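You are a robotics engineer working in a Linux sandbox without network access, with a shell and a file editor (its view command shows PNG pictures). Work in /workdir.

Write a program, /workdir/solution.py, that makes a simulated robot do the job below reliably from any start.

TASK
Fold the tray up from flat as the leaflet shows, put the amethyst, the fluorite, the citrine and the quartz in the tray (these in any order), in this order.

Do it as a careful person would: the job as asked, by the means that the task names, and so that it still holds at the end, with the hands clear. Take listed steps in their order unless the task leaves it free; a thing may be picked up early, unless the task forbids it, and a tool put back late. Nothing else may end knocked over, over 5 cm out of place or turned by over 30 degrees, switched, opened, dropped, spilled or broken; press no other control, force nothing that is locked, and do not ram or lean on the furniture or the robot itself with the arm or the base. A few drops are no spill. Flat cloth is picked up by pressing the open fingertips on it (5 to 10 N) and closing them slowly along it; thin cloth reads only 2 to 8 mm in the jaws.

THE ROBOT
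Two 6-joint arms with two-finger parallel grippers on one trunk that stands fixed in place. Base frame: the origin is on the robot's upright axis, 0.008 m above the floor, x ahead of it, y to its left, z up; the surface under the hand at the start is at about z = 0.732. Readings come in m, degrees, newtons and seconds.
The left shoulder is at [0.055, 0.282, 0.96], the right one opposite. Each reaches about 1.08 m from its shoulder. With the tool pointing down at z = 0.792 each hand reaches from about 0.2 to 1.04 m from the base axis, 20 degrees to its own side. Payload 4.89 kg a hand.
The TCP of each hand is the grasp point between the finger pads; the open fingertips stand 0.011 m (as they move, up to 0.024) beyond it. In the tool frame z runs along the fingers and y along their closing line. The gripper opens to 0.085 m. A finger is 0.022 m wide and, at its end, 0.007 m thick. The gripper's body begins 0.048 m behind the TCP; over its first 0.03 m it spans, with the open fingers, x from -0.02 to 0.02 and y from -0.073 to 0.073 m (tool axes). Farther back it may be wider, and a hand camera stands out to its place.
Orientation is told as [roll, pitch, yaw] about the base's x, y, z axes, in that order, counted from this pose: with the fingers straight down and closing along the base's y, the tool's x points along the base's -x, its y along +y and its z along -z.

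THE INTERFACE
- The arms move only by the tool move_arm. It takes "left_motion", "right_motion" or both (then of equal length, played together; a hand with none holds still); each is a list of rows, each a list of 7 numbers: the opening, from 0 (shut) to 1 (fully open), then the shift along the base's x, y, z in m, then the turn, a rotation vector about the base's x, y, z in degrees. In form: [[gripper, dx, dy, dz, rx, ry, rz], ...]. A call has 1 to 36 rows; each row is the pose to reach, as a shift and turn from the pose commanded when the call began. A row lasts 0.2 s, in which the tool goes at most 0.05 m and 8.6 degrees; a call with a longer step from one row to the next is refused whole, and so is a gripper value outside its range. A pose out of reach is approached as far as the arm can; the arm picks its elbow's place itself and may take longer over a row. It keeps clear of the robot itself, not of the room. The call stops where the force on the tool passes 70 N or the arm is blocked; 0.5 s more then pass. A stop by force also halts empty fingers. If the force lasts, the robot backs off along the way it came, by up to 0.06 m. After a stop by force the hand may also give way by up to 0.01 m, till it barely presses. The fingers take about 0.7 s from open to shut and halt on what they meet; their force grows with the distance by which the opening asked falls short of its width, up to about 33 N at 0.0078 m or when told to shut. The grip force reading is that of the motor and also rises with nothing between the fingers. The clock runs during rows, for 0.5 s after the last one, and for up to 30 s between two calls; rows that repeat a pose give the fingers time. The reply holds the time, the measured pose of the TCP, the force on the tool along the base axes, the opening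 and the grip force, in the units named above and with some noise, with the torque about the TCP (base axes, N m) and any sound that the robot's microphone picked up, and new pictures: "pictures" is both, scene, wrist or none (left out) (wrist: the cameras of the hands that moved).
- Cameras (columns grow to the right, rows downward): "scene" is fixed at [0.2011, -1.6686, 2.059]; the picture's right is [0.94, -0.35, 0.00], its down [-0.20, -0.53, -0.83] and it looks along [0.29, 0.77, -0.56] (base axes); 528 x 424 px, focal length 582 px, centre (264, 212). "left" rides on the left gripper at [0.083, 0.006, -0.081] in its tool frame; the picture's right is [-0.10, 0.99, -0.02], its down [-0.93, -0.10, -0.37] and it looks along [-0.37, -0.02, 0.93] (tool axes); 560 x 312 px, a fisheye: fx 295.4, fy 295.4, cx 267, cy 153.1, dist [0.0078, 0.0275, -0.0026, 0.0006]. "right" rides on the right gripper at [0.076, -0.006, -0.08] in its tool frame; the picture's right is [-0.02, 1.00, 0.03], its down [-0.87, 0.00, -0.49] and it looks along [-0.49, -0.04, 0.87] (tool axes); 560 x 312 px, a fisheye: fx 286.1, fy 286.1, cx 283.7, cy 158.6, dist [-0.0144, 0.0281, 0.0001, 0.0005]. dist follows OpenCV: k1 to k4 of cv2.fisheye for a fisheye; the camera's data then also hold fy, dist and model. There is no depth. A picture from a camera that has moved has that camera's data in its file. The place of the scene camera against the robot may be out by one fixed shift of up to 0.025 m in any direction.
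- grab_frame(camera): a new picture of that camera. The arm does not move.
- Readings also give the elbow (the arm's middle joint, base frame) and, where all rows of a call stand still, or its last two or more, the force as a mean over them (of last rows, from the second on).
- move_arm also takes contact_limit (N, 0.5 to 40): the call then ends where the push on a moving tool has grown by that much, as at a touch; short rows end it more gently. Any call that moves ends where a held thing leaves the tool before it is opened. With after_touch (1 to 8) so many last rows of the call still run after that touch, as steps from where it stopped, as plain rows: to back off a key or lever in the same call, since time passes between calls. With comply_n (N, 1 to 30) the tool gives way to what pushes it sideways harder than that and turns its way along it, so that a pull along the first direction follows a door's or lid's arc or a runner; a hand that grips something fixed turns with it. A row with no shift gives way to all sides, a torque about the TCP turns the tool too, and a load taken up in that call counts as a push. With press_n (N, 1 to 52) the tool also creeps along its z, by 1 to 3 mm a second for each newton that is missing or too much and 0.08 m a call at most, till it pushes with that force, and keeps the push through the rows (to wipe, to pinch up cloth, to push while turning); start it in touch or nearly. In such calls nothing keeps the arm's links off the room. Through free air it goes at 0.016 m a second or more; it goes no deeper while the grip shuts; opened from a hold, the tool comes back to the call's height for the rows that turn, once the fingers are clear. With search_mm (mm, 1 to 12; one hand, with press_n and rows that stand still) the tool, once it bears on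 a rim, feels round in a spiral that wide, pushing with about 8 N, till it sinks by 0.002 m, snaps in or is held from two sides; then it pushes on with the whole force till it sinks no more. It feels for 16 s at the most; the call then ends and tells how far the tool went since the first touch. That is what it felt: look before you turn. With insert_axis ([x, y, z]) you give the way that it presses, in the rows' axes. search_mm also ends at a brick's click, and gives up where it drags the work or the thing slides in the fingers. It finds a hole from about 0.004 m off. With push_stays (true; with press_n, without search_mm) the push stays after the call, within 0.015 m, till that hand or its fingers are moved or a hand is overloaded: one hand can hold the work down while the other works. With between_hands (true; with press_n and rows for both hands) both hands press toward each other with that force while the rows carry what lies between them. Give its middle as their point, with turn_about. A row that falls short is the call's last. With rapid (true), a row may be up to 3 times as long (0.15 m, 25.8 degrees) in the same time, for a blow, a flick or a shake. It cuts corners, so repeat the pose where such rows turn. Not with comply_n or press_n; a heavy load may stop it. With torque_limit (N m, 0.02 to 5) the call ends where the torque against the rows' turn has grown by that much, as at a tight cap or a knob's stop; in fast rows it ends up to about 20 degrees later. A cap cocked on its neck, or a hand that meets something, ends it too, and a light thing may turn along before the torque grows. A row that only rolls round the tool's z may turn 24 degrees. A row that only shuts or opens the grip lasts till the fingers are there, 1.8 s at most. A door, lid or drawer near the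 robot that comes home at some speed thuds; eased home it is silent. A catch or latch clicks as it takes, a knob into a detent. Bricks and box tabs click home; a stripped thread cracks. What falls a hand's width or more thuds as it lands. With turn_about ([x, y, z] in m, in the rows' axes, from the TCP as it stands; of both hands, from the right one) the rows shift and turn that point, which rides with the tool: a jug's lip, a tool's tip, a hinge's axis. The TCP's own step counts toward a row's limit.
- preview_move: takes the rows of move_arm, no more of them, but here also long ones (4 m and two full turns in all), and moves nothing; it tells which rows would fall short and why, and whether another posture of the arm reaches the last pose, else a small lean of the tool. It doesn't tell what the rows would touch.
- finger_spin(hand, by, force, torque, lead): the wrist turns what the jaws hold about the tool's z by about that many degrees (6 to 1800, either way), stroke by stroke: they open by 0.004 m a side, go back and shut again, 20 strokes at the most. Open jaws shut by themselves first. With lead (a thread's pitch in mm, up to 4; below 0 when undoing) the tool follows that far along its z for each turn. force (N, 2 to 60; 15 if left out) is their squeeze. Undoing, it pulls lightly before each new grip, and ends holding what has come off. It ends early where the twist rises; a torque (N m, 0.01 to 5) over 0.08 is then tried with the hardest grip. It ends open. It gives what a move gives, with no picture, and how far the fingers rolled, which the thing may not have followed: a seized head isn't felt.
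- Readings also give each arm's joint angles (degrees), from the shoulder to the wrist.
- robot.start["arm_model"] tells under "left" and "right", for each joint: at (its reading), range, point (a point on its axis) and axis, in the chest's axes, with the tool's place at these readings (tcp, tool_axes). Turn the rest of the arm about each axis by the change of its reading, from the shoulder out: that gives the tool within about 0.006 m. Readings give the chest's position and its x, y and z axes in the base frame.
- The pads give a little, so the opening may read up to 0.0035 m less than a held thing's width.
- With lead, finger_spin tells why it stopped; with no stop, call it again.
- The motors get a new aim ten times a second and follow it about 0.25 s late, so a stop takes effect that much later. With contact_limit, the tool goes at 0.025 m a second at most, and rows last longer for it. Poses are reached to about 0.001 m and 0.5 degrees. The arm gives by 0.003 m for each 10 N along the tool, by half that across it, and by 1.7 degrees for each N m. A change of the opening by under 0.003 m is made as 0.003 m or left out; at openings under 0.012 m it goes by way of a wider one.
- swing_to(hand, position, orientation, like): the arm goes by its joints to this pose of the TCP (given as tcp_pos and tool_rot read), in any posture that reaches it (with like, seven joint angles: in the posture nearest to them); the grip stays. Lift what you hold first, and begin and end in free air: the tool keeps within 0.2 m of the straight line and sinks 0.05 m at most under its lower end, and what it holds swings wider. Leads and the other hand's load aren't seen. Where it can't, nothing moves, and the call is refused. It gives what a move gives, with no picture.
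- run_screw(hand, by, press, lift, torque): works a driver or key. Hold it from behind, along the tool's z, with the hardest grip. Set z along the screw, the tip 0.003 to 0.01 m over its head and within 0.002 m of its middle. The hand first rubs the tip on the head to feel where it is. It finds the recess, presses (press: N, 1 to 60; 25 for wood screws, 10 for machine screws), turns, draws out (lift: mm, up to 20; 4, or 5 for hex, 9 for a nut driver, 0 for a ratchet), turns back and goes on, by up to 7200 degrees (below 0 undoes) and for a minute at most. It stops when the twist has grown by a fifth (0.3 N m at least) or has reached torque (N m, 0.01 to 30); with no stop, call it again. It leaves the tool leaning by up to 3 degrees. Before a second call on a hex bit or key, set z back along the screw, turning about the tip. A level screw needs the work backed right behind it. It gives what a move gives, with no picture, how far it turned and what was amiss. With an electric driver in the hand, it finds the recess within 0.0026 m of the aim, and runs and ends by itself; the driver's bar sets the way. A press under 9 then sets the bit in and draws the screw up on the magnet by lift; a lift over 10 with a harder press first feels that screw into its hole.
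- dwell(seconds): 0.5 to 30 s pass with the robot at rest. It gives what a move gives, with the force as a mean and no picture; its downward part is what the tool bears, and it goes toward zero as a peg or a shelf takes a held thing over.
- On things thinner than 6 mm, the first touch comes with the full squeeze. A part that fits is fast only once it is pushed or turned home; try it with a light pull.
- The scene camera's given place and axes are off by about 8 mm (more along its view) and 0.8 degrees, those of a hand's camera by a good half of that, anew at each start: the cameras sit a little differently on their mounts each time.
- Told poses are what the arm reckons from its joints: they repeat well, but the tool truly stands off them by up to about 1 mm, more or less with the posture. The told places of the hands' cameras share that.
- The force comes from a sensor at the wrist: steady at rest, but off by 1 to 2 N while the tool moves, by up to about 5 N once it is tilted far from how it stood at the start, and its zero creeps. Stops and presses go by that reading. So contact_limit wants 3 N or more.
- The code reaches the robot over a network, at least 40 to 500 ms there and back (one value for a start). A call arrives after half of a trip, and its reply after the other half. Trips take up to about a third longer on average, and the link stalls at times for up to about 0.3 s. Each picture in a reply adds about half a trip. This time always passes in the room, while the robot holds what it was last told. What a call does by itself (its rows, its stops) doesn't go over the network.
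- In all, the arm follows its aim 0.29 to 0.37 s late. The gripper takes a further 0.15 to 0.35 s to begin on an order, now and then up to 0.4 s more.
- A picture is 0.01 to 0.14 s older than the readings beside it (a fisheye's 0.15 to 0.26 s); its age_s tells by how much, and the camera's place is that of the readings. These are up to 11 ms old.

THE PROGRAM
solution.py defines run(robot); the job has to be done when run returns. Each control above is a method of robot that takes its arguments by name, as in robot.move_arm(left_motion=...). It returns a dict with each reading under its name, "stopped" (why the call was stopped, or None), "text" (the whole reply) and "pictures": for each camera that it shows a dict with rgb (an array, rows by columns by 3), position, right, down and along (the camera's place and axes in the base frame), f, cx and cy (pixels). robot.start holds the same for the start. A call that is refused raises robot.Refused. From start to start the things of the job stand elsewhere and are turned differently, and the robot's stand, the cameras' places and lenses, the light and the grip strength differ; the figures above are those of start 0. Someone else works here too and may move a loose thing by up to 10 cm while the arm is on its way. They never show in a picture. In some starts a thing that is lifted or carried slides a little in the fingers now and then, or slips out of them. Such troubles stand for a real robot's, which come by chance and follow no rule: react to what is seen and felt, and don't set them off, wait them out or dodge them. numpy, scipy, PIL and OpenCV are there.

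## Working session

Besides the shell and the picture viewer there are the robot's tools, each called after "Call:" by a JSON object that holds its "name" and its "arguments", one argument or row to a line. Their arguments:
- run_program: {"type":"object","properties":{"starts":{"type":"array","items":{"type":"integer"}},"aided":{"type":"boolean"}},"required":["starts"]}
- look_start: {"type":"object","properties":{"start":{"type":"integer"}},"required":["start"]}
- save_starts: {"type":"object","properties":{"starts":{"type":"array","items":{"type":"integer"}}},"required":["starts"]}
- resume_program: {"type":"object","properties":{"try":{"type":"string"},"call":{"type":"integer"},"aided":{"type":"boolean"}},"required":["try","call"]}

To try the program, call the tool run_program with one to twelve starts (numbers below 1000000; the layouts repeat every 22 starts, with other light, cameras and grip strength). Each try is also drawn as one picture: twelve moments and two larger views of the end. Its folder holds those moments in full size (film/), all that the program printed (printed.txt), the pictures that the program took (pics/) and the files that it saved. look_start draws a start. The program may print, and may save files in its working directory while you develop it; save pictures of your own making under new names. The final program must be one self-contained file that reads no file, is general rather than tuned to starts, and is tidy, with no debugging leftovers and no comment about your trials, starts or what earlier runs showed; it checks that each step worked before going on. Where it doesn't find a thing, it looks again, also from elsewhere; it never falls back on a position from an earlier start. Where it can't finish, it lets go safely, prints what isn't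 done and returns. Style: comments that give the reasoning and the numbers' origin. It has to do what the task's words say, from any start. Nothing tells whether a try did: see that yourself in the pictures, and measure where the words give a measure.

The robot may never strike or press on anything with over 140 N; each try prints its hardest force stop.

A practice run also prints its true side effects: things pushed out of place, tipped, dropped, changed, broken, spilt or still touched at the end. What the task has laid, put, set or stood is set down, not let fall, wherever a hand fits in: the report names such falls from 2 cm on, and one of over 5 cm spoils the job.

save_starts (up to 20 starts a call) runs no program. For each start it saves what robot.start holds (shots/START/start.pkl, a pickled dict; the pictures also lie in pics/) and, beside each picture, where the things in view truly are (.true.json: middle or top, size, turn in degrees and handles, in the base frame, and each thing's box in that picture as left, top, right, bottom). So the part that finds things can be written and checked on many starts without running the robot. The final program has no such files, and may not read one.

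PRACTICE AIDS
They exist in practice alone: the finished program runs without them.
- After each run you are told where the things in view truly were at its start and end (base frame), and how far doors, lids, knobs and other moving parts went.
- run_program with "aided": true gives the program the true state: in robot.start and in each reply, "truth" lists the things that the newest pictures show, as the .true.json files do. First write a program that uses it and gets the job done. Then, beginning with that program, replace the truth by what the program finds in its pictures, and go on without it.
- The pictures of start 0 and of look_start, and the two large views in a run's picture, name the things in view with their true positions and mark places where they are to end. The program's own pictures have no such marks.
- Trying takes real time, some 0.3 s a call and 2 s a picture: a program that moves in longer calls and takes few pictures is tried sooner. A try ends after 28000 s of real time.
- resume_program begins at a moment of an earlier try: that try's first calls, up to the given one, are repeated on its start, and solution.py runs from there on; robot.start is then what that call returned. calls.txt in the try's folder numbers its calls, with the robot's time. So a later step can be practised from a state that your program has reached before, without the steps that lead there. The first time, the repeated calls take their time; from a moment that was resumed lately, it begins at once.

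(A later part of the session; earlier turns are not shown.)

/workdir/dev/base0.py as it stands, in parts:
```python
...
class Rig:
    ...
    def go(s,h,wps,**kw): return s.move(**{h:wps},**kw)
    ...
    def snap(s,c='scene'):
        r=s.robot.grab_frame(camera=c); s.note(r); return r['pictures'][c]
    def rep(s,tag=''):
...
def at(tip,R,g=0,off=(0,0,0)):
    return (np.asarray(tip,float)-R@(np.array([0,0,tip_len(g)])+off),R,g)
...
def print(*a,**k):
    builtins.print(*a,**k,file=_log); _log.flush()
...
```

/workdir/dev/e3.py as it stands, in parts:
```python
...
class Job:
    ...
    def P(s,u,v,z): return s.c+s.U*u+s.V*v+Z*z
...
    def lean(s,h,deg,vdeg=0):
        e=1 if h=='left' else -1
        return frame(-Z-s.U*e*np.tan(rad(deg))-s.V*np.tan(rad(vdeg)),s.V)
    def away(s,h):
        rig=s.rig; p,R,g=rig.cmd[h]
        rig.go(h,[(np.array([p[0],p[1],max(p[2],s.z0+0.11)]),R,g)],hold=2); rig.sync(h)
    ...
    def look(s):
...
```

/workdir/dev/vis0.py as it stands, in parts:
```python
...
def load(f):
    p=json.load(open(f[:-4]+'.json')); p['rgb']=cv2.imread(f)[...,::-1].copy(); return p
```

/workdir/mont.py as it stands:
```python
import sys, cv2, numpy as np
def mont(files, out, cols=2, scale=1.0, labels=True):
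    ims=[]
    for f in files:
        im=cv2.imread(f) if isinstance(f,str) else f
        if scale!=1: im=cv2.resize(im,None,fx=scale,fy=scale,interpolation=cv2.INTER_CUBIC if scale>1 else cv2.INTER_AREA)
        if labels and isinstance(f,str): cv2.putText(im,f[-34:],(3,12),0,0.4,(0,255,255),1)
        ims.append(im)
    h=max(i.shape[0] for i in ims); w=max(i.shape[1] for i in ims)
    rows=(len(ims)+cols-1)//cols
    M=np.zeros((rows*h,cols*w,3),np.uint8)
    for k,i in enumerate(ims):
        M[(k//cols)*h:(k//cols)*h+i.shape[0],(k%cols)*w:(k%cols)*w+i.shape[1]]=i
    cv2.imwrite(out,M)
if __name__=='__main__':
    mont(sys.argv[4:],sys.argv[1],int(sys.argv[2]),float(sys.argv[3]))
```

```bash
cd /workdir && cat dev/base0.py && cat dev/e3.py
```

```text
import numpy as np, cv2, json, pickle
from scipy.spatial.transform import Rotation as Rot
R0=np.diag([-1.,1,-1]); Z=np.array([0,0,1.])
def unit(v): v=np.asarray(v,float); return v/np.linalg.norm(v)
def rot(axis,deg): return Rot.from_rotvec(unit(axis)*np.radians(deg)).as_matrix()
def tip_len(g): return 0.011+np.sqrt(0.0575**2-(g*0.0425-0.0055)**2)-0.044
def frame(z,x):
    z=unit(z); x=unit(np.asarray(x,float)-z*np.dot(x,z)); return np.column_stack([x,np.cross(z,x),z])
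class Rig:
    def __init__(s,robot):
        s.n=-1; s.robot=robot; s.last=robot.start; s.cmd={}; s.T={}
        s.note(robot.start)
        for h in ('left','right'):
            s.cmd[h]=s.meas(h)+(min(1,s.last[h+'_grip_width']/0.085),)
            if s.cmd[h][2]<0.02: s.cmd[h]=s.cmd[h][:2]+(0,)
    def note(s,r):
        t=r.get('truth'); s.n+=1
        if t:
            if isinstance(t,dict): t=t.get('things',t)
            s.fresh=set()
            for x in t: s.T[x['name']]=x; s.fresh.add(x['name'])
    def meas(s,h):
        return np.array(s.last[h+'_tcp_pos']),Rot.from_euler('xyz',s.last[h+'_tool_rot'],degrees=True).as_matrix()@R0
    def sync(s,h): s.cmd[h]=s.meas(h)+(s.cmd[h][2],)
    def force(s,h): return np.array(s.last[h+'_contact_force'])
    def tip(s,h):
        p,R=s.meas(h); return p+R[:,2]*tip_len(s.cmd[h][2])
    def path(s,h,wps,speed):
        out=[]; p0,Ra,g0=s.cmd[h]
        for p,R,g in wps:
            rv=Rot.from_matrix(R@Ra.T).as_rotvec()
            n=max(1,int(np.ceil(np.linalg.norm(p-p0)/(min(speed*0.2,0.048))-1e-6)),int(np.ceil(np.degrees(np.linalg.norm(rv))/8.0)))
            for k in range(1,n+1):
                t=k/n; out.append((p0+(p-p0)*t,Rot.from_rotvec(rv*t).as_matrix()@Ra,g0+(g-g0)*t))
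            p0,Ra,g0=p,R,g
        return out
    def move(s,speed=0.2,hold=0,left=None,right=None,**kw):
        P={h:s.path(h,w,speed) for h,w in (('left',left),('right',right)) if w}
        n=max(len(p) for p in P.values())+hold
        for p in P.values(): p+= [p[-1]]*(n-len(p))
        for i in range(0,n,36):
            args={}
            for h,p in P.items():
                p0,Ra,_=s.cmd[h]
                args[h+'_motion']=[[float(np.clip(g,0,1))]+list(map(float,q-p0))+list(map(float,Rot.from_matrix(R@Ra.T).as_rotvec(degrees=True))) for q,R,g in p[i:i+36]]
            r=s.robot.move_arm(**args,**kw); s.last=r; s.note(r)
            for h,p in P.items(): s.cmd[h]=p[i:i+36][-1]
            extra=[l for l in r['text'].split('\n') if not l.startswith(('left_','right_','chest','clock')) and 'joints allow' not in l and 'changed by as much' not in l]
            if extra: print('   >>',extra)
            if r['stopped'] and 'contact_limit' not in kw:
                s.rep('STOP'); s.snap('scene'); s.snap('left'); s.snap('right'); raise RuntimeError(r['stopped'])
            if r['stopped'] or 'press_n' in kw:
                for h in P: s.sync(h)
                if r['stopped']: break
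        return r
    def go(s,h,wps,**kw): return s.move(**{h:wps},**kw)
    def dwell(s,t):
        s.last=s.robot.dwell(seconds=t); s.note(s.last)
    def snap(s,c='scene'):
        r=s.robot.grab_frame(camera=c); s.note(r); return r['pictures'][c]
    def rep(s,tag=''):
        ab=lambda n:''.join(w[0] for w in n.split()[1:])
        if not hasattr(s,'old'): s.old={}
        now={ab(n):round(t['now']) for n,t in sorted(s.T.items()) if 'now' in t and n in s.fresh}
        t=s.T['tray']; now['tray']=(round(t['centre'][0]*1000),round(t['centre'][1]*1000),round(t['yaw']),t['tilt'])
        ch={k:v for k,v in now.items() if (v!=s.old.get(k) if k=='tray' else abs(v-s.old.get(k,0))>1) or tag.startswith('LOOK')}
        s.old.update(ch)
        f=lambda h:','.join(f'{x:.0f}' for x in s.force(h))
        print(f"{tag} #{s.n} L{f('left')} R{f('right')} | "+' '.join(f'{k}={v}' for k,v in ch.items()))
def at(tip,R,g=0,off=(0,0,0)):
    return (np.asarray(tip,float)-R@(np.array([0,0,tip_len(g)])+off),R,g)
def true_frame(rig):
    t=rig.T['tray']; c=np.array(t['centre']); 
    a=np.radians(t['yaw']); U=np.array([np.cos(a),np.sin(a),0])
    if 'tray left inner wall' in rig.fresh and 'tray right inner wall' in rig.fresh:
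        d=np.array(rig.T['tray left inner wall']['pivot'])-rig.T['tray right inner wall']['pivot']; d[2]=0; U=unit(d)
    if U[1]<0: U=-U
    return c,U,np.cross(Z,U)
import builtins
_log=open('log.txt','w')
def print(*a,**k):
    builtins.print(*a,**k,file=_log); _log.flush()
np.set_printoptions(suppress=True,precision=4)
rad=np.radians
class Job:
    def __init__(s,robot):
        s.rig=Rig(robot); s.robot=robot; s.upd(); s.z={'left':0,'right':0}
    def upd(s):
        c,s.U,s.V=true_frame(s.rig); 
        if not hasattr(s,'c'): s.z0=c[2]-0.0018
        c[2]=s.z0; s.c=c
    def P(s,u,v,z): return s.c+s.U*u+s.V*v+Z*z
    def Q(s,h): q=s.rig.tip(h)-s.c; return f" ({q@s.U*1e3:.0f},{q@s.V*1e3:.0f},{q[2]*1e3:.0f};{s.rig.last[h+'_grip_width']*1e3:.1f})"
    def lean(s,h,deg,vdeg=0):
        e=1 if h=='left' else -1
        return frame(-Z-s.U*e*np.tan(rad(deg))-s.V*np.tan(rad(vdeg)),s.V)
    def away(s,h):
        rig=s.rig; p,R,g=rig.cmd[h]
        rig.go(h,[(np.array([p[0],p[1],max(p[2],s.z0+0.11)]),R,g)],hold=2); rig.sync(h)
    def park(s,h):
        e=1 if h=='left' else -1
        s.away(h); s.rig.go(h,[at(s.P(e*0.2,0,0.14),s.lean(h,20))])
    def hold(s,h,u,v,N=35,lean=33):
        rig=s.rig; R=s.lean(h,lean); s.upd()
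        rig.go(h,[at(s.P(u,v,0.09),R),at(s.P(u,v,0.009),R)],hold=1)
        rig.go(h,[rig.cmd[h]],hold=7,press_n=N,push_stays=True,insert_axis=[0,0,-1]); rig.rep('hold'+s.Q(h)); s.upd()
    def touch(s,h,tip,R,g,off):
        rig=s.rig
        rig.go(h,[at(tip+Z*0.09,R,g,off),at(tip+Z*0.008,R,g,off)],hold=2); rig.sync(h)
        rig.go(h,[at(tip-Z*0.01,R,g,off)],speed=0.01,contact_limit=3); rig.rep('touch'+s.Q(h))
        return rig.last['stopped']
    def edge_lift(s,h,D,r,N,stages):
        rig=s.rig
        rig.go(h,[rig.cmd[h]],hold=8,press_n=N,insert_axis=list(-D),push_stays=True); rig.rep('edge'+s.Q(h))
        for t0,t1 in zip(stages,stages[1:]):
            p,R,g=rig.cmd[h]; a0=rad(t0)
            w=[(p+D*r*(np.cos(a)-np.cos(a0))+Z*r*(np.sin(a)-np.sin(a0)),R,g) for a in rad(np.linspace(t0,t1,5)[1:])]
            a=rad((t0+t1)/2)
            rig.go(h,w,press_n=N,insert_axis=list(-(D*np.cos(a)+Z*np.sin(a))),push_stays=True)
            rig.rep(f'arc{t1}'+s.Q(h))
        p,R,g=rig.cmd[h]
        rig.go(h,[(p+D*0.035+Z*0.005,R,g)],speed=0.08,hold=2); rig.sync(h); rig.rep('released'+s.Q(h)); s.upd()
    def long_wall(s,sg):
        rig=s.rig; h='right'
        s.hold('left',0.045,0,40)
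        R=s.lean(h,0); off=np.array([-sg*0.0113,0,0])
        s.touch(h,s.P(0.01,sg*0.123,0),R,0,off)
        s.edge_lift(h,sg*s.V,0.048,20,[0,20,40,55])
        R=s.lean(h,15); u=-0.04
        w=[at(s.P(u,sg*0.125,0.03),R,0,off),at(s.P(u,sg*0.12,0.005),R,0,off)]
        rig.go(h,w)
        def pt(th):
            a=rad(th)
            if th<=90: return at(s.P(u,sg*(0.069+0.048*np.cos(a)+0.0014*np.sin(a)),np.interp(th,[25,60,90],[0.005,0.027,0.037])),R,0,off)
            return at(s.P(u,sg*(0.069+0.036*np.cos(a)+0.0014*np.sin(a)),0.0022+0.036*np.sin(a)-0.0014*np.cos(a)),R,0,off)
        for ths in (range(30,91,10),range(104,155,10)):
            rig.go(h,[pt(t) for t in ths],speed=0.03); rig.rep(f'push{ths[-1]}'+s.Q(h))
        rig.dwell(20)
        rig.go(h,[pt(t) for t in range(130,50,-15)],hold=1); rig.rep('back'+s.Q(h))
        s.away(h)
    def ears(s,h):
        rig=s.rig; e=1 if h=='left' else -1
        R=s.lean(h,22)
        for sg in (1,-1):
            s.upd()
            def pt(th):
                a=rad(th); r=0.038; m=0.0014+0.006*abs(np.sin(a))+0.0113*abs(np.cos(a))
                return at(s.P(e*(0.1+r*np.cos(a)+m*np.sin(a)),sg*(0.069-r*np.sin(a)+m*np.cos(a)),0.013),R)
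            p=at(s.P(e*0.13,sg*0.125,0.013),R)
            rig.go(h,[(p[0]+Z*0.07,R,0),p])
            for ths in (range(-10,51,10),range(60,111,10),range(120,171,10)):
                rig.go(h,[pt(t) for t in ths],speed=0.05); rig.rep(f'ear{ths[-1]}'+s.Q(h))
            rig.go(h,[pt(t) for t in range(155,60,-15)]); rig.rep('back'+s.Q(h))
            s.away(h)
    def front_wall(s):
        rig=s.rig; h='right'; off=np.array([-0.0113,0,0]); s.upd()
        def pt(th):
            a=rad(th)
            return at(s.P(0,(0.069+0.036*np.cos(a)+0.0014*np.sin(a)),0.0014+0.036*np.sin(a)-0.0014*np.cos(a)),s.lean(h,10,np.interp(th,[40,130],[60,25])),0,off)
        p=pt(-25)
        rig.go(h,[(p[0]+s.V*0.04+Z*0.1,p[1],0),(p[0]+s.V*0.04,p[1],0)],hold=1); rig.sync(h)
        for ths in (range(-25,41,10),range(50,91,10),range(104,155,10)):
            rig.go(h,[pt(t) for t in ths],speed=0.04); rig.rep(f'push{ths[-1]}'+s.Q(h))
        rig.dwell(10)
        rig.go(h,[pt(t) for t in range(130,50,-15)],hold=1); rig.rep('back'+s.Q(h))
        s.away(h)
    def flap(s,h):
        rig=s.rig; e=1 if h=='left' else -1; s.upd()
        R=rot(Z,-e*20)@s.lean(h,0,62); off=np.array([-0.0113,0,0])
        def pt(th,v=0.055):
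            a=rad(th); r=0.08; m=0.007
            return at(s.P(e*(0.103+r*np.cos(a)+m*np.sin(a)),v,r*np.sin(a)-m*np.cos(a)),R,0,off)
        p=pt(-6,0.09)
        rig.go(h,[(p[0]+Z*0.1,R,0),p],hold=1); rig.sync(h)
        for ths in (range(-6,35,10),range(44,85,10)):
            rig.go(h,[pt(t) for t in ths],speed=0.07); rig.rep(f'flap{ths[-1]}'+s.Q(h))
        rig.go(h,[pt(t) for t in (70,55,40,30)]+[pt(30,0.1)],speed=0.1); rig.rep('back')
        s.away(h)
    def nudge(s,h):
        rig=s.rig; e=1 if h=='left' else -1; s.upd(); R=s.lean(h,22)
        for sg in (-1,1):
            f=lambda v,z:at(s.P(e*0.07,sg*(v+0.0113),z),R)
            rig.go(h,[f(0.095,0.08),f(0.095,0.035),f(0.08,0.035)]); rig.go(h,[f(0.067,0.035)],speed=0.03); rig.rep('nudge'+s.Q(h))
            rig.go(h,[f(0.085,0.035),f(0.095,0.08)],speed=0.05); rig.rep('back')
    def roll(s,h):
        rig=s.rig; e=1 if h=='left' else -1; s.upd()
        def pose(u,z,lam,w): return at(s.P(e*u,0,z),s.lean(h,lam),w/0.085,np.array([0,-e*(w/2+0.002),-0.002]))
        d=0.033
        def pt(al,ps,m=0.004):
            a=rad(ps); t=rad(min(90,(ps+al-90)/2)); al=rad(al)
            return (0.103+0.048*np.cos(al)-0.0066*np.sin(t)-d*np.sin(a)+m*np.cos(a), 0.0014+0.048*np.sin(al)+0.0066*np.cos(t)+d*np.cos(a)+m*np.sin(a))
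        def step(tag,w,**kw): rig.go(h,w,**kw); rig.rep(tag+s.Q(h))
        rig.go(h,[pose(0.23,0.1,45,0),pose(0.21,0.025,45,0)],hold=2); rig.sync(h)
        step('up',[pose(*pt(a,a-90+5,0.006),np.interp(a,[20,90],[45,35]),0) for a in range(20,91,10)],speed=0.06)
        for ps in ([15,25,35,45],[55,65],[75]):
            step(f'over{ps[-1]}',[pose(*pt(91,p),np.interp(p,[0,75],[35,17]),0) for p in ps],speed=0.03)
        rig.dwell(10)
        step('ease',[pose(*pt(84,73),17,0)],speed=0.02)
        u,z=pt(84,73); lam=17
        step('open',[pose(u,z,lam,w) for w in np.linspace(0,0.05,13)[1:]],hold=2)
        rig.snap(h)
        def over(ps,al=89):
            u,z=pt(al,ps); lam=np.interp(ps,[75,90,110,150],[17,22,22,0])
            w=(0.105+np.interp(ps,[75,100,120],[0.012,0.005,0.001])-u+0.002*np.sin(rad(lam)))/np.cos(rad(lam))-0.002
            return pose(u,z,lam,w)
        for ps in ([82,90],[100,110],[120,130],[140,150],[160],[170],[180]):
            step(f'over{ps[-1]}',[over(t,np.interp(t,[75,110],[84,89])) for t in ps],speed=0.02,hold=1)
            if ps[-1] in (110,150,180): rig.snap(h)
        p,R,g=rig.cmd[h]
        step('pinch',[(p,R,0)],hold=3)
        step('open',[(p,R,0.35)],hold=3)
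        s.away(h); rig.rep('away')
    def look(s):
        [s.rig.snap(c) for c in ('left','right','scene')]; s.rig.rep('LOOK')
def run(robot):
    j=Job(robot); rig=j.rig
    RL=frame(-Z,j.V)
    rig.go('left',[at(j.P(0,0,0.1),RL,1),at(j.P(0,0,0.008),RL,1)],hold=2)
    rig.go('left',[rig.cmd['left']],hold=6,press_n=12,push_stays=True)
    p=rig.cmd['left'][0].copy(); p[:2]=[0.632,0.03]
    rig.go('left',[(p,R0,1)],speed=0.04,press_n=12); rig.rep('drag')
    j.away('left')
    j.long_wall(-1); j.front_wall(); j.look()
    j.ears('right'); j.look()
    j.flap('right')
    j.park('left'); j.hold('right',-0.01,0,25,20)
    j.ears('left'); j.nudge('left'); j.flap('left'); j.look()
    j.roll('left'); j.look()
    j.park('left'); j.park('right'); j.hold('left',0.01,0,25,20)
    j.roll('right'); j.park('left'); j.look()
```

```bash
cd /workdir && cat runs/014_start3/log.txt | tail -80; tail -50 runs/014_start3/calls.txt | cut -c1-200; ls runs/014_start3 runs/014_start3/pics
```

```text
drag #3 L4,1,11 R-0,-0,-0 | tray=(640, 36, -91, 0)
hold (45,-0,4;0.0) #6 L-9,-1,39 R-0,0,-0 | tray=(639, 36, -91, 0)
touch (10,-134,-0;0.0) #8 L-8,-1,39 R0,1,1 | 
edge (9,-126,2;0.0) #9 L-11,-0,40 R20,-2,0 | bw=2 tray=(637, 36, -92, 0)
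arc20 (8,-123,18;0.0) #10 L-11,-0,40 R19,-1,0 | bw=22
arc40 (9,-111,35;0.0) #11 L-10,-0,40 R15,-3,7 | bw=47
arc55 (9,-99,44;0.0) #12 L-10,-0,40 R12,-3,12 | bw=65
released (10,-127,40;0.0) #13 L-10,-0,40 R-0,0,-0 | bw=30
push90 (-40,-83,36;0.0) #15 L-8,-1,39 R4,0,-1 | bw=88
push154 (-40,-53,25;0.0) #16 L-8,-1,39 R8,-2,10 | bw=140 lbe=-11 rbe=-11
back (-40,-109,23;0.0) #18 L-7,-1,39 R-1,-1,1 | bw=86 lbe=-9 rbe=-9 tray=(637, 36, -93, 0)
push35 (2,105,10;0.0) #21 L-6,-1,39 R-1,-1,-7 | fw=33
push90 (2,80,31;0.0) #22 L-5,-2,38 R-6,0,-2 | fw=86 tray=(638, 36, -92, 0)
push154 (2,50,21;0.0) #23 L-5,-1,40 R-10,-3,12 | fw=141 lfe=-12 rfe=-12
back (2,98,22;0.0) #25 L-4,-1,40 R0,-2,1 | fw=85 lfe=-8 rfe=-8 tray=(639, 36, -92, 0)
LOOK #29 L-4,-1,40 R-0,-2,1 | bw=86 fw=85 lbe=-9 lfe=-8 liw=0 low=0 lwt=0 rbe=-9 rfe=-8 row=0 tray=(639, 36, -92, 0)
ear50 (-135,48,13;0.0) #31 L-3,-1,40 R-2,-2,1 | rfe=50
ear110 (-98,29,13;0.0) #32 L-3,-1,40 R-2,-2,2 | rfe=108
ear170 (-66,49,13;0.0) #33 L-3,-1,40 R-0,-2,2 | fw=81 rfe=164
back (-127,39,13;0.0) #34 L-3,-1,40 R-1,-1,1 | rfe=85
ear50 (-135,-49,14;0.0) #37 L-3,-1,40 R-0,-2,2 | rbe=48
ear110 (-98,-30,14;0.0) #38 L-3,-1,40 R-1,-2,1 | rbe=110
ear170 (-66,-49,13;0.0) #39 L-2,-1,40 R-2,-2,1 | bw=81 rbe=168
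back (-126,-40,14;0.0) #40 L-3,-1,40 R-1,-1,1 | rbe=86
LOOK #44 L-2,-1,40 R-1,-1,1 | bw=81 fw=81 lbe=-9 lfe=-8 low=0 lwt=0 rbe=86 rfe=85 row=0 rwt=0 tray=(639, 36, -92, 0)
flap34 (-175,60,28;0.0) #46 L-2,-1,40 R-0,-3,0 | riw=4 row=28 rwt=5
flap84 (-120,60,69;0.0) #47 L-2,-2,39 R-2,-4,1 | rfe=87 row=80
back #48 L-2,-1,39 R-0,-2,2 | rfe=85 riw=1 rwt=1 tray=(640, 36, -92, 0)
hold (-10,0,3;0.0) #53 L1,-1,0 R-7,-3,25 | row=37 tray=(638, 36, -92, 0)
ear50 (134,49,13;0.0) #55 L0,-0,1 R-7,-3,25 | fw=85 lfe=50 tray=(639, 36, -92, 0)
ear110 (97,30,13;0.0) #56 L1,-0,1 R-7,-3,25 | lfe=110
ear170 (65,50,13;0.0) #57 L1,-1,-0 R-6,-3,25 | fw=81 lfe=168
back (127,40,14;0.0) #58 L1,-1,0 R-6,-3,25 | lfe=87
ear50 (135,-49,13;0.0) #61 L1,-0,-0 R-6,-3,25 | bw=84 lbe=50 tray=(639, 37, -92, 0)
ear110 (97,-30,13;0.0) #62 L0,0,0 R-6,-3,25 | lbe=109
ear170 (65,-49,13;0.0) #63 L-0,-0,0 R-6,-3,25 | bw=82 lbe=166
back (126,-40,14;0.0) #64 L0,-2,0 R-6,-3,25 | lbe=86
nudge (70,-81,35;0.0) #67 L6,-3,0 R-6,-3,25 | bw=92 rbe=88
back #68 L1,-2,-0 R-5,-3,25 | bw=86 rbe=86
nudge (71,79,35;0.0) #70 L-4,-2,1 R-4,-2,24 | fw=92 rfe=88 tray=(639, 37, -93, 0)
back #71 L1,-1,1 R-4,-2,24 | fw=86 rfe=85
flap34 (175,60,29;0.0) #73 L4,-1,3 R-4,-2,24 | liw=4 low=29 lwt=6 tray=(640, 37, -93, 0)
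flap84 (121,60,69;0.0) #74 L2,-1,4 R-4,-2,24 | low=80
back #75 L3,-3,5 R-4,-2,24 | liw=1 lwt=1
LOOK #79 L3,-3,4 R-4,-2,24 | bw=86 fw=85 lbe=86 lfe=87 liw=1 low=37 rbe=86 rfe=85 row=37 rwt=1 tray=(640, 37, -93, 0)
up (107,-0,86;0.0) #81 L0,-1,1 R-3,-2,24 | lbe=89 lfe=89 liw=4 low=88 lwt=5
over45 (81,-0,79;0.0) #82 L1,2,2 R-4,-2,24 | lbe=92 lfe=92 liw=13 low=91 lwt=29
over65 (72,0,71;0.0) #83 L0,2,2 R-3,-2,24 | lwt=46
over75 (69,0,66;0.0) #84 L2,0,3 R-3,-2,24 | lwt=55
ease (75,0,66;0.0) #86 L-1,-2,2 R-3,-2,24 | lbe=90 lfe=90 liw=9 low=89 lwt=57
open (99,0,59;50.8) #87 L0,-2,3 R-3,-2,24 | 
over90 (91,0,48;46.4) #89 L1,1,3 R-3,-2,24 | low=91 lwt=71
over110 (88,-0,35;44.0) #90 L2,-0,3 R-3,-2,24 | lwt=91
over130 (89,-0,31;35.6) #92 L-1,-1,5 R-3,-1,24 | liw=21 lwt=99
over150 (92,-0,24;27.2) #93 L1,-3,3 R-3,-1,23 | liw=45
over160 (94,0,20;21.6) #95 L0,-2,4 R-3,-2,24 | liw=58
over170 (95,0,19;20.8) #96 L-1,-5,7 R-2,-1,24 | liw=61 low=89
over180 (95,-0,19;20.4) #97 L-2,-13,9 R-4,-1,26 | liw=63 lwt=96
pinch (95,-0,19;20.4) #99 L-2,-12,10 R-4,-1,26 | 
open (95,0,20;30.4) #100 L-0,-1,1 R-4,-1,26 | liw=55 lwt=94
away #101 L1,0,0 R-4,-2,26 | lbe=86 lfe=87 liw=36 low=52 lwt=57
LOOK #104 L1,0,0 R-4,-2,26 | bw=86 fw=86 lbe=86 lfe=87 liw=36 low=52 lwt=57 rbe=86 rfe=85 row=37 tray=(640, 37, -93, 0)
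hold (9,-0,3;0.0) #110 L-6,1,25 R-1,-0,1 | low=49 tray=(639, 36, -93, 0)
up (-106,0,87;0.0) #112 L-6,1,25 R-1,-4,2 | rbe=89 rfe=89 riw=4 row=88 rwt=5 tray=(640, 36, -93, 0)
over45 (-81,0,80;0.0) #113 L-6,1,25 R0,-4,3 | rbe=91 rfe=91 riw=13 row=91 rwt=29
over65 (-72,0,71;0.0) #114 L-6,0,25 R-1,-4,3 | rwt=46
over75 (-69,0,65;0.0) #115 L-6,1,25 R-0,-3,3 | rwt=56
ease (-75,0,67;0.0) #117 L-5,1,25 R-0,-1,3 | riw=8 row=89
open (-99,0,59;50.8) #118 L-5,1,25 R-1,-1,4 | 
over90 (-92,1,48;46.0) #120 L-5,0,24 R-1,-3,4 | rwt=72
over110 (-87,-0,36;43.6) #121 L-5,0,25 R-0,-1,4 | riw=10 rwt=91
over130 (-89,0,31;36.4) #123 L-4,-1,24 R-0,1,5 | riw=21 rwt=99
over150 (-93,0,24;26.8) #124 L-4,-1,24 R1,2,4 | riw=45
over160 (-94,0,20;22.4) #126 L-4,-1,24 R-0,2,3 | riw=56
over170 (-95,0,20;20.8) #127 L-3,-1,24 R-2,6,6 | riw=61
over180 (-95,0,20;20.0) #128 L-3,-1,24 R-2,12,10 | riw=63 rwt=96
pinch (-95,0,20;20.0) #130 L-3,-1,24 R-2,11,11 | 
open (-95,1,21;30.0) #131 L-3,-1,24 R0,1,2 | rbe=89 rfe=89 riw=57 rwt=93
away #132 L-3,-1,24 R-0,0,-0 | rbe=86 rfe=85 riw=36 row=52 rwt=57
LOOK #137 L0,-2,1 R0,-0,-1 | bw=86 fw=86 liw=35 low=49 lwt=56 rbe=86 rfe=85 riw=36 row=52 rwt=57 tray=(640, 36, -93, 0)
88 232.4 s grab_frame
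89 234.5 s move_arm
90 236.4 s move_arm
91 236.7 s grab_frame
92 238.3 s move_arm
93 239.8 s move_arm
94 240.1 s grab_frame
95 241.8 s move_arm
96 243.8 s move_arm
97 245.9 s move_arm
98 246.1 s grab_frame
99 247.9 s move_arm
100 250.9 s move_arm
101 252.6 s move_arm
102 252.8 s grab_frame
103 253.2 s grab_frame
104 253.6 s grab_frame
105 255.3 s move_arm
106 257.5 s move_arm
107 259.4 s move_arm
108 261.4 s move_arm
109 264.1 s move_arm
110 266.7 s move_arm
111 269.3 s move_arm
112 273.4 s move_arm
113 275.9 s move_arm
114 277.7 s move_arm
115 279.0 s move_arm
116 289.7 s dwell
117 291.1 s move_arm
118 294.8 s move_arm
119 295.1 s grab_frame
120 297.1 s move_arm
121 299.7 s move_arm
122 300.0 s grab_frame
123 301.7 s move_arm
124 303.2 s move_arm
125 303.5 s grab_frame
126 305.2 s move_arm
127 307.2 s move_arm
128 309.2 s move_arm
129 309.4 s grab_frame
130 311.2 s move_arm
131 314.7 s move_arm
132 317.3 s move_arm
133 319.3 s move_arm
134 321.4 s move_arm
135 321.7 s grab_frame
136 322.0 s grab_frame
137 322.4 s grab_frame
runs/014_start3:
calls.txt
film
film.png
log.txt
pics
printed.txt
solution.py

runs/014_start3/pics:
000_left.json
000_left.png
000_right.json
000_right.png
000_scene.json
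000_scene.png
038_left.json
038_left.png
039_right.json
039_right.png
040_scene.json
040_scene.png
057_left.json
057_left.png
058_right.json
058_right.png
059_scene.json
059_scene.png
100_left.json
100_left.png
101_right.json
101_right.png
102_scene.json
102_scene.png
113_left.json
113_left.png
116_left.json
116_left.png
120_left.json
120_left.png
124_left.json
124_left.png
129_left.json
129_left.png
130_right.json
130_right.png
131_scene.json
131_scene.png
148_right.json
148_right.png
151_right.json
151_right.png
154_right.json
154_right.png
159_right.json
159_right.png
166_left.json
166_left.png
167_right.json
167_right.png
168_scene.json
168_scene.png
```

```bash
cd /workdir && python3 mont.py tmp/m.png 2 1.5 runs/014_start3/pics/116_left.png runs/014_start3/pics/120_left.png runs/014_start3/pics/124_left.png runs/014_start3/pics/129_left.png; python3 -c "
import json
t=json.load(open('shots/3/pics/000_scene.true.json'))
t=t['things'] if isinstance(t,dict) else t
for x in t:
    if 'tray' in x['name']: print(x)
"
```

```text
{'name': 'tray', 'centre': [0.781, 0.079, 0.747], 'size': [0.206, 0.138, 0.003], 'yaw': -96.0, 'tilt': 0, 'foot_top_z': [0.745, 0.748], 'box': [220, 166, 287, 233]}
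{'name': 'tray inside', 'top': [0.785, 0.079, 0.748], 'size': [0.162, 0.111], 'yaw': -96.0}
{'name': 'tray left front ear', 'centre': [0.703, 0.218, 0.747], 'handles': [[0.71, 0.244, 0.747]], 'moves': 'turns', 'axis': [0.99, -0.1, 0.0], 'pivot': [0.698, 0.188, 0.747], 'now': 0.0, 'shut_open': [90.0, 0.0], 'box': [204, 164, 219, 183]}
{'name': 'tray left inner wall', 'centre': [0.8, 0.26, 0.747], 'handles': [[0.802, 0.275, 0.747]], 'moves': 'turns', 'axis': [0.99, -0.1, 0.0], 'pivot': [0.798, 0.236, 0.747], 'now': 0.0, 'shut_open': [90.0, 0.0], 'box': [213, 144, 255, 165]}
{'name': 'tray right front ear', 'centre': [0.676, -0.041, 0.747], 'handles': [[0.678, -0.068, 0.747]], 'moves': 'turns', 'axis': [-0.99, 0.1, 0.0], 'pivot': [0.678, -0.011, 0.747], 'now': 0.0, 'shut_open': [90.0, 0.0], 'box': [226, 233, 247, 255]}
{'name': 'tray left wall top', 'centre': [0.797, 0.233, 0.747], 'moves': 'turns', 'axis': [0.99, -0.1, 0.0], 'pivot': [0.797, 0.23, 0.747], 'now': 0.0, 'shut_open': [90.0, 0.0], 'box': [216, 154, 256, 166]}
{'name': 'tray left outer wall', 'centre': [0.794, 0.206, 0.747], 'moves': 'turns', 'axis': [0.99, -0.1, 0.0], 'pivot': [0.792, 0.182, 0.747], 'now': 0.0, 'shut_open': [90.0, 0.0], 'box': [216, 155, 262, 178]}
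{'name': 'tray right inner wall', 'centre': [0.762, -0.102, 0.747], 'handles': [[0.761, -0.117, 0.747]], 'moves': 'turns', 'axis': [-0.99, 0.1, 0.0], 'pivot': [0.765, -0.078, 0.747], 'now': 0.0, 'shut_open': [90.0, 0.0], 'box': [249, 235, 299, 263]}
{'name': 'tray right wall top', 'centre': [0.765, -0.075, 0.747], 'moves': 'turns', 'axis': [-0.99, 0.1, 0.0], 'pivot': [0.766, -0.071, 0.747], 'now': 0.0, 'shut_open': [90.0, 0.0], 'box': [248, 233, 293, 249]}
{'name': 'tray right outer wall', 'centre': [0.768, -0.048, 0.747], 'moves': 'turns', 'axis': [-0.99, 0.1, 0.0], 'pivot': [0.771, -0.024, 0.747], 'now': 0.0, 'shut_open': [90.0, 0.0], 'box': [242, 219, 294, 248]}
{'name': 'tray front wall', 'centre': [0.689, 0.089, 0.747], 'moves': 'turns', 'axis': [0.1, 0.99, 0.0], 'pivot': [0.713, 0.086, 0.747], 'now': 0.0, 'shut_open': [90.0, 0.0], 'box': [206, 179, 241, 238]}
```

View /workdir/tmp/m.png

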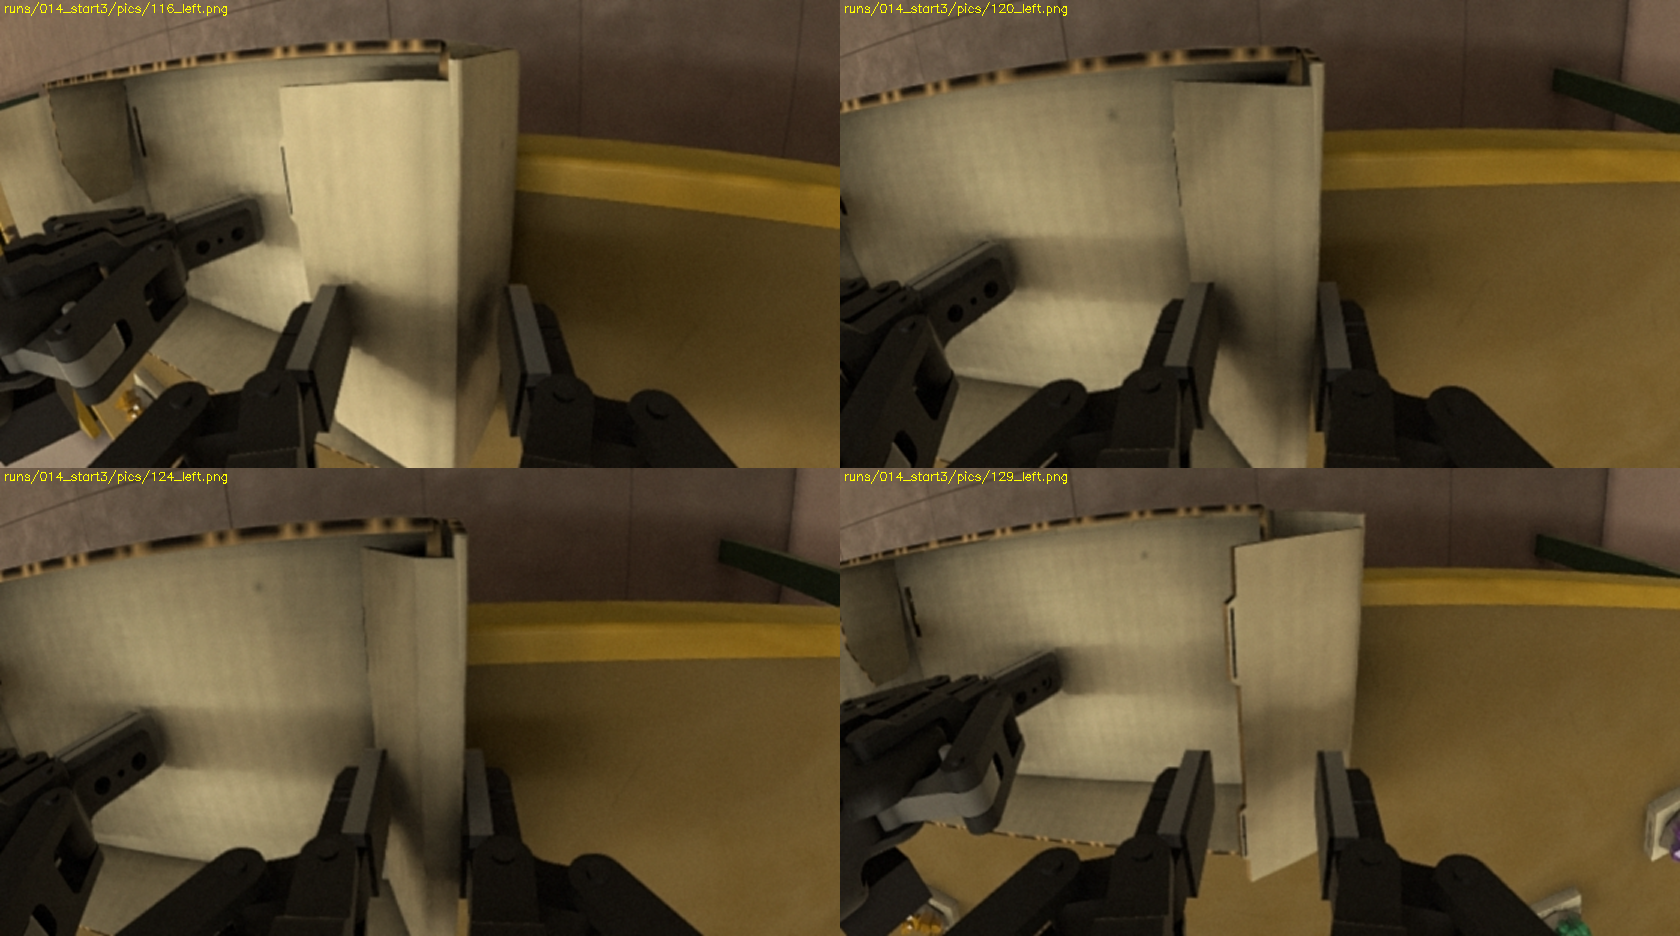

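```bash
cd /workdir && sed '/^def run/,$d' dev/e3.py > dev/job3.py && cat > dev/e4.py <<'E'
def run(robot):
    s=Job(robot); rig=s.rig; h='left'; e=1
    def pose(u,z,lam,w): return at(s.P(e*u,0,z),s.lean(h,lam),w/0.085,np.array([0,-e*(w/2+0.002),-0.002]))
    def step(tag,w,**kw): rig.go(h,w,**kw); rig.rep(tag+s.Q(h)+f" grip {rig.last[h+'_grip_force']}")
    rig.rep('LOOK'+s.Q(h))
    f=lambda u,z:pose(u,z,0,0.104-u)
    step('ease',[f(0.074,0.021)],speed=0.02,hold=2)
    step('down',[f(0.068,0.008)],speed=0.02,hold=2)
    for u in (0.074,0.078,0.082,0.086,0.09,0.094):
        step(f'in{u}',[f(u,0.008)],speed=0.02,hold=3)
    rig.snap(h)
    p,R,g=rig.cmd[h]
    step('pinch',[(p,R,0)],hold=3)
    step('open',[(p,R,0.35)],hold=3)
    s.away(h); rig.rep('away'); s.look()
E
cat dev/base0.py dev/job3.py dev/e4.py > solution.py
```

```text
(no output)
```

Call:
{"name": "resume_program", "arguments": {
  "try": "014_start3",
  "call": 94,
  "aided": true
}}

```text
start 3: the program crashed; ended at 256 s after 10 calls; force stops 0; side effects: mn tray is still touched; mn tray left side is still touched; mn tray left inner is still touched; picture: runs/015_start3/film.png
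truly, at the start (base frame, m): tray middle [0.781, 0.079, 0.747], turned -96.0 degrees; amethyst middle [0.774, 0.43, 0.768], turned 24.0 degrees; tray inside top [0.785, 0.079, 0.748], turned -96.0 degrees; fluorite middle [0.867, 0.351, 0.767], turned -156.0 degrees; citrine middle [0.859, -0.192, 0.768], turned 62.0 degrees; quartz middle [0.699, -0.346, 0.766], turned -129.0 degrees; tray left front ear middle [0.703, 0.218, 0.747], turned to 0.0 degrees (shut 90.0, open 0.0); tray left inner wall middle [0.8, 0.26, 0.747], turned to 0.0 degrees (shut 90.0, open 0.0); tray right front ear middle [0.676, -0.041, 0.747], turned to 0.0 degrees (shut 90.0, open 0.0); tray left wall top middle [0.797, 0.233, 0.747], turned to 0.0 degrees (shut 90.0, open 0.0); tray left outer wall middle [0.794, 0.206, 0.747], turned to 0.0 degrees (shut 90.0, open 0.0); tray right inner wall middle [0.762, -0.102, 0.747], turned to 0.0 degrees (shut 90.0, open 0.0); tray right wall top middle [0.765, -0.075, 0.747], turned to 0.0 degrees (shut 90.0, open 0.0); tray right outer wall middle [0.768, -0.048, 0.747], turned to 0.0 degrees (shut 90.0, open 0.0); mounted finch middle [0.769, 0.64, 0.822], turned 106.0 degrees; tray front wall middle [0.689, 0.089, 0.747], turned to 0.0 degrees (shut 90.0, open 0.0)
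truly, at the end (base frame, m): tray middle [0.64, 0.038, 0.747], turned -93.0 degrees; amethyst middle [0.774, 0.43, 0.768], turned 24.0 degrees; tray inside top [0.644, 0.038, 0.748], turned -93.0 degrees; fluorite middle [0.867, 0.351, 0.767], turned -156.0 degrees; citrine middle [0.859, -0.192, 0.768], turned 62.0 degrees; quartz middle [0.699, -0.346, 0.766], turned -129.0 degrees; tray left inner wall middle [0.645, 0.132, 0.774], turned to 100.6 degrees (shut 90.0, open 0.0); tray left outer wall middle [0.645, 0.141, 0.771], turned to 89.2 degrees (shut 90.0, open 0.0); tray left wall top middle [0.645, 0.138, 0.796], turned to 72.1 degrees (shut 90.0, open 0.0); tray left front ear middle [0.605, 0.14, 0.772], turned to 89.5 degrees (shut 90.0, open 0.0); tray front wall middle [0.57, 0.041, 0.771], turned to 86.1 degrees (shut 90.0, open 0.0); tray back wall middle [0.711, 0.034, 0.771], turned to 86.2 degrees (shut 90.0, open 0.0); tray right back ear middle [0.676, -0.066, 0.772], turned to 86.4 degrees (shut 90.0, open 0.0); tray right front ear middle [0.595, -0.063, 0.772], turned to 84.9 degrees (shut 90.0, open 0.0); tray right outer wall middle [0.635, -0.085, 0.762], turned to 36.9 degrees (shut 90.0, open 0.0); tray right wall top middle [0.633, -0.107, 0.778], turned to 1.3 degrees (shut 90.0, open 0.0)
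truly, parts that move: tray left front ear turns from 90 (shut) to 0 (open) degrees: 0 at the start, -20.3 to 167.7 on the way, 89.5 at the end; tray left inner wall turns from 90 (shut) to 0 (open) degrees: 0 at the start, 0 to 100.6 on the way, 100.6 at the end; tray right front ear turns from 90 (shut) to 0 (open) degrees: 0 at the start, -20.3 to 164.5 on the way, 84.9 at the end; tray left wall top turns from 90 (shut) to 0 (open) degrees: 0 at the start, 0 to 99 on the way, 72.1 at the end; tray left outer wall turns from 90 (shut) to 0 (open) degrees: 0 at the start, 0 to 90.7 on the way, 89.2 at the end; tray right inner wall turns from 90 (shut) to 0 (open) degrees: 0 at the start, 0 to 3.8 on the way, 1.4 at the end; tray right wall top turns from 90 (shut) to 0 (open) degrees: 0 at the start, 0 to 5.3 on the way, 1.3 at the end; tray right outer wall turns from 90 (shut) to 0 (open) degrees: 0 at the start, 0 to 80.1 on the way, 36.9 at the end
Traceback (most recent call last):
  File "solution.py", line 224, in run
    step(f'in{u}',[f(u,0.008)],speed=0.02,hold=3)
    ~~~~^^^^^^^^^^^^^^^^^^^^^^^^^^^^^^^^^^^^^^^^^
  File "solution.py", line 218, in step
    def step(tag,w,**kw): rig.go(h,w,**kw); rig.rep(tag+s.Q(h)+f" grip {rig.last[h+'_grip_force']}")
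                          ~~~~~~^^^^^^^^^^
  File "solution.py", line 56, in go
    def go(s,h,wps,**kw): return s.move(**{h:wps},**kw)
                                 ~~~~~~^^^^^^^^^^^^^^^^
  File "solution.py", line 51, in move
    s.rep('STOP'); s.snap('scene'); s.snap('left'); s.snap('right'); raise RuntimeError(r['stopped'])
                                                                     ^^^^^^^^^^^^^^^^^^^^^^^^^^^^^^^^
RuntimeError: stopped in row 4 (left hand): the held thing left the tool; the commanded pose is now the measured one
```

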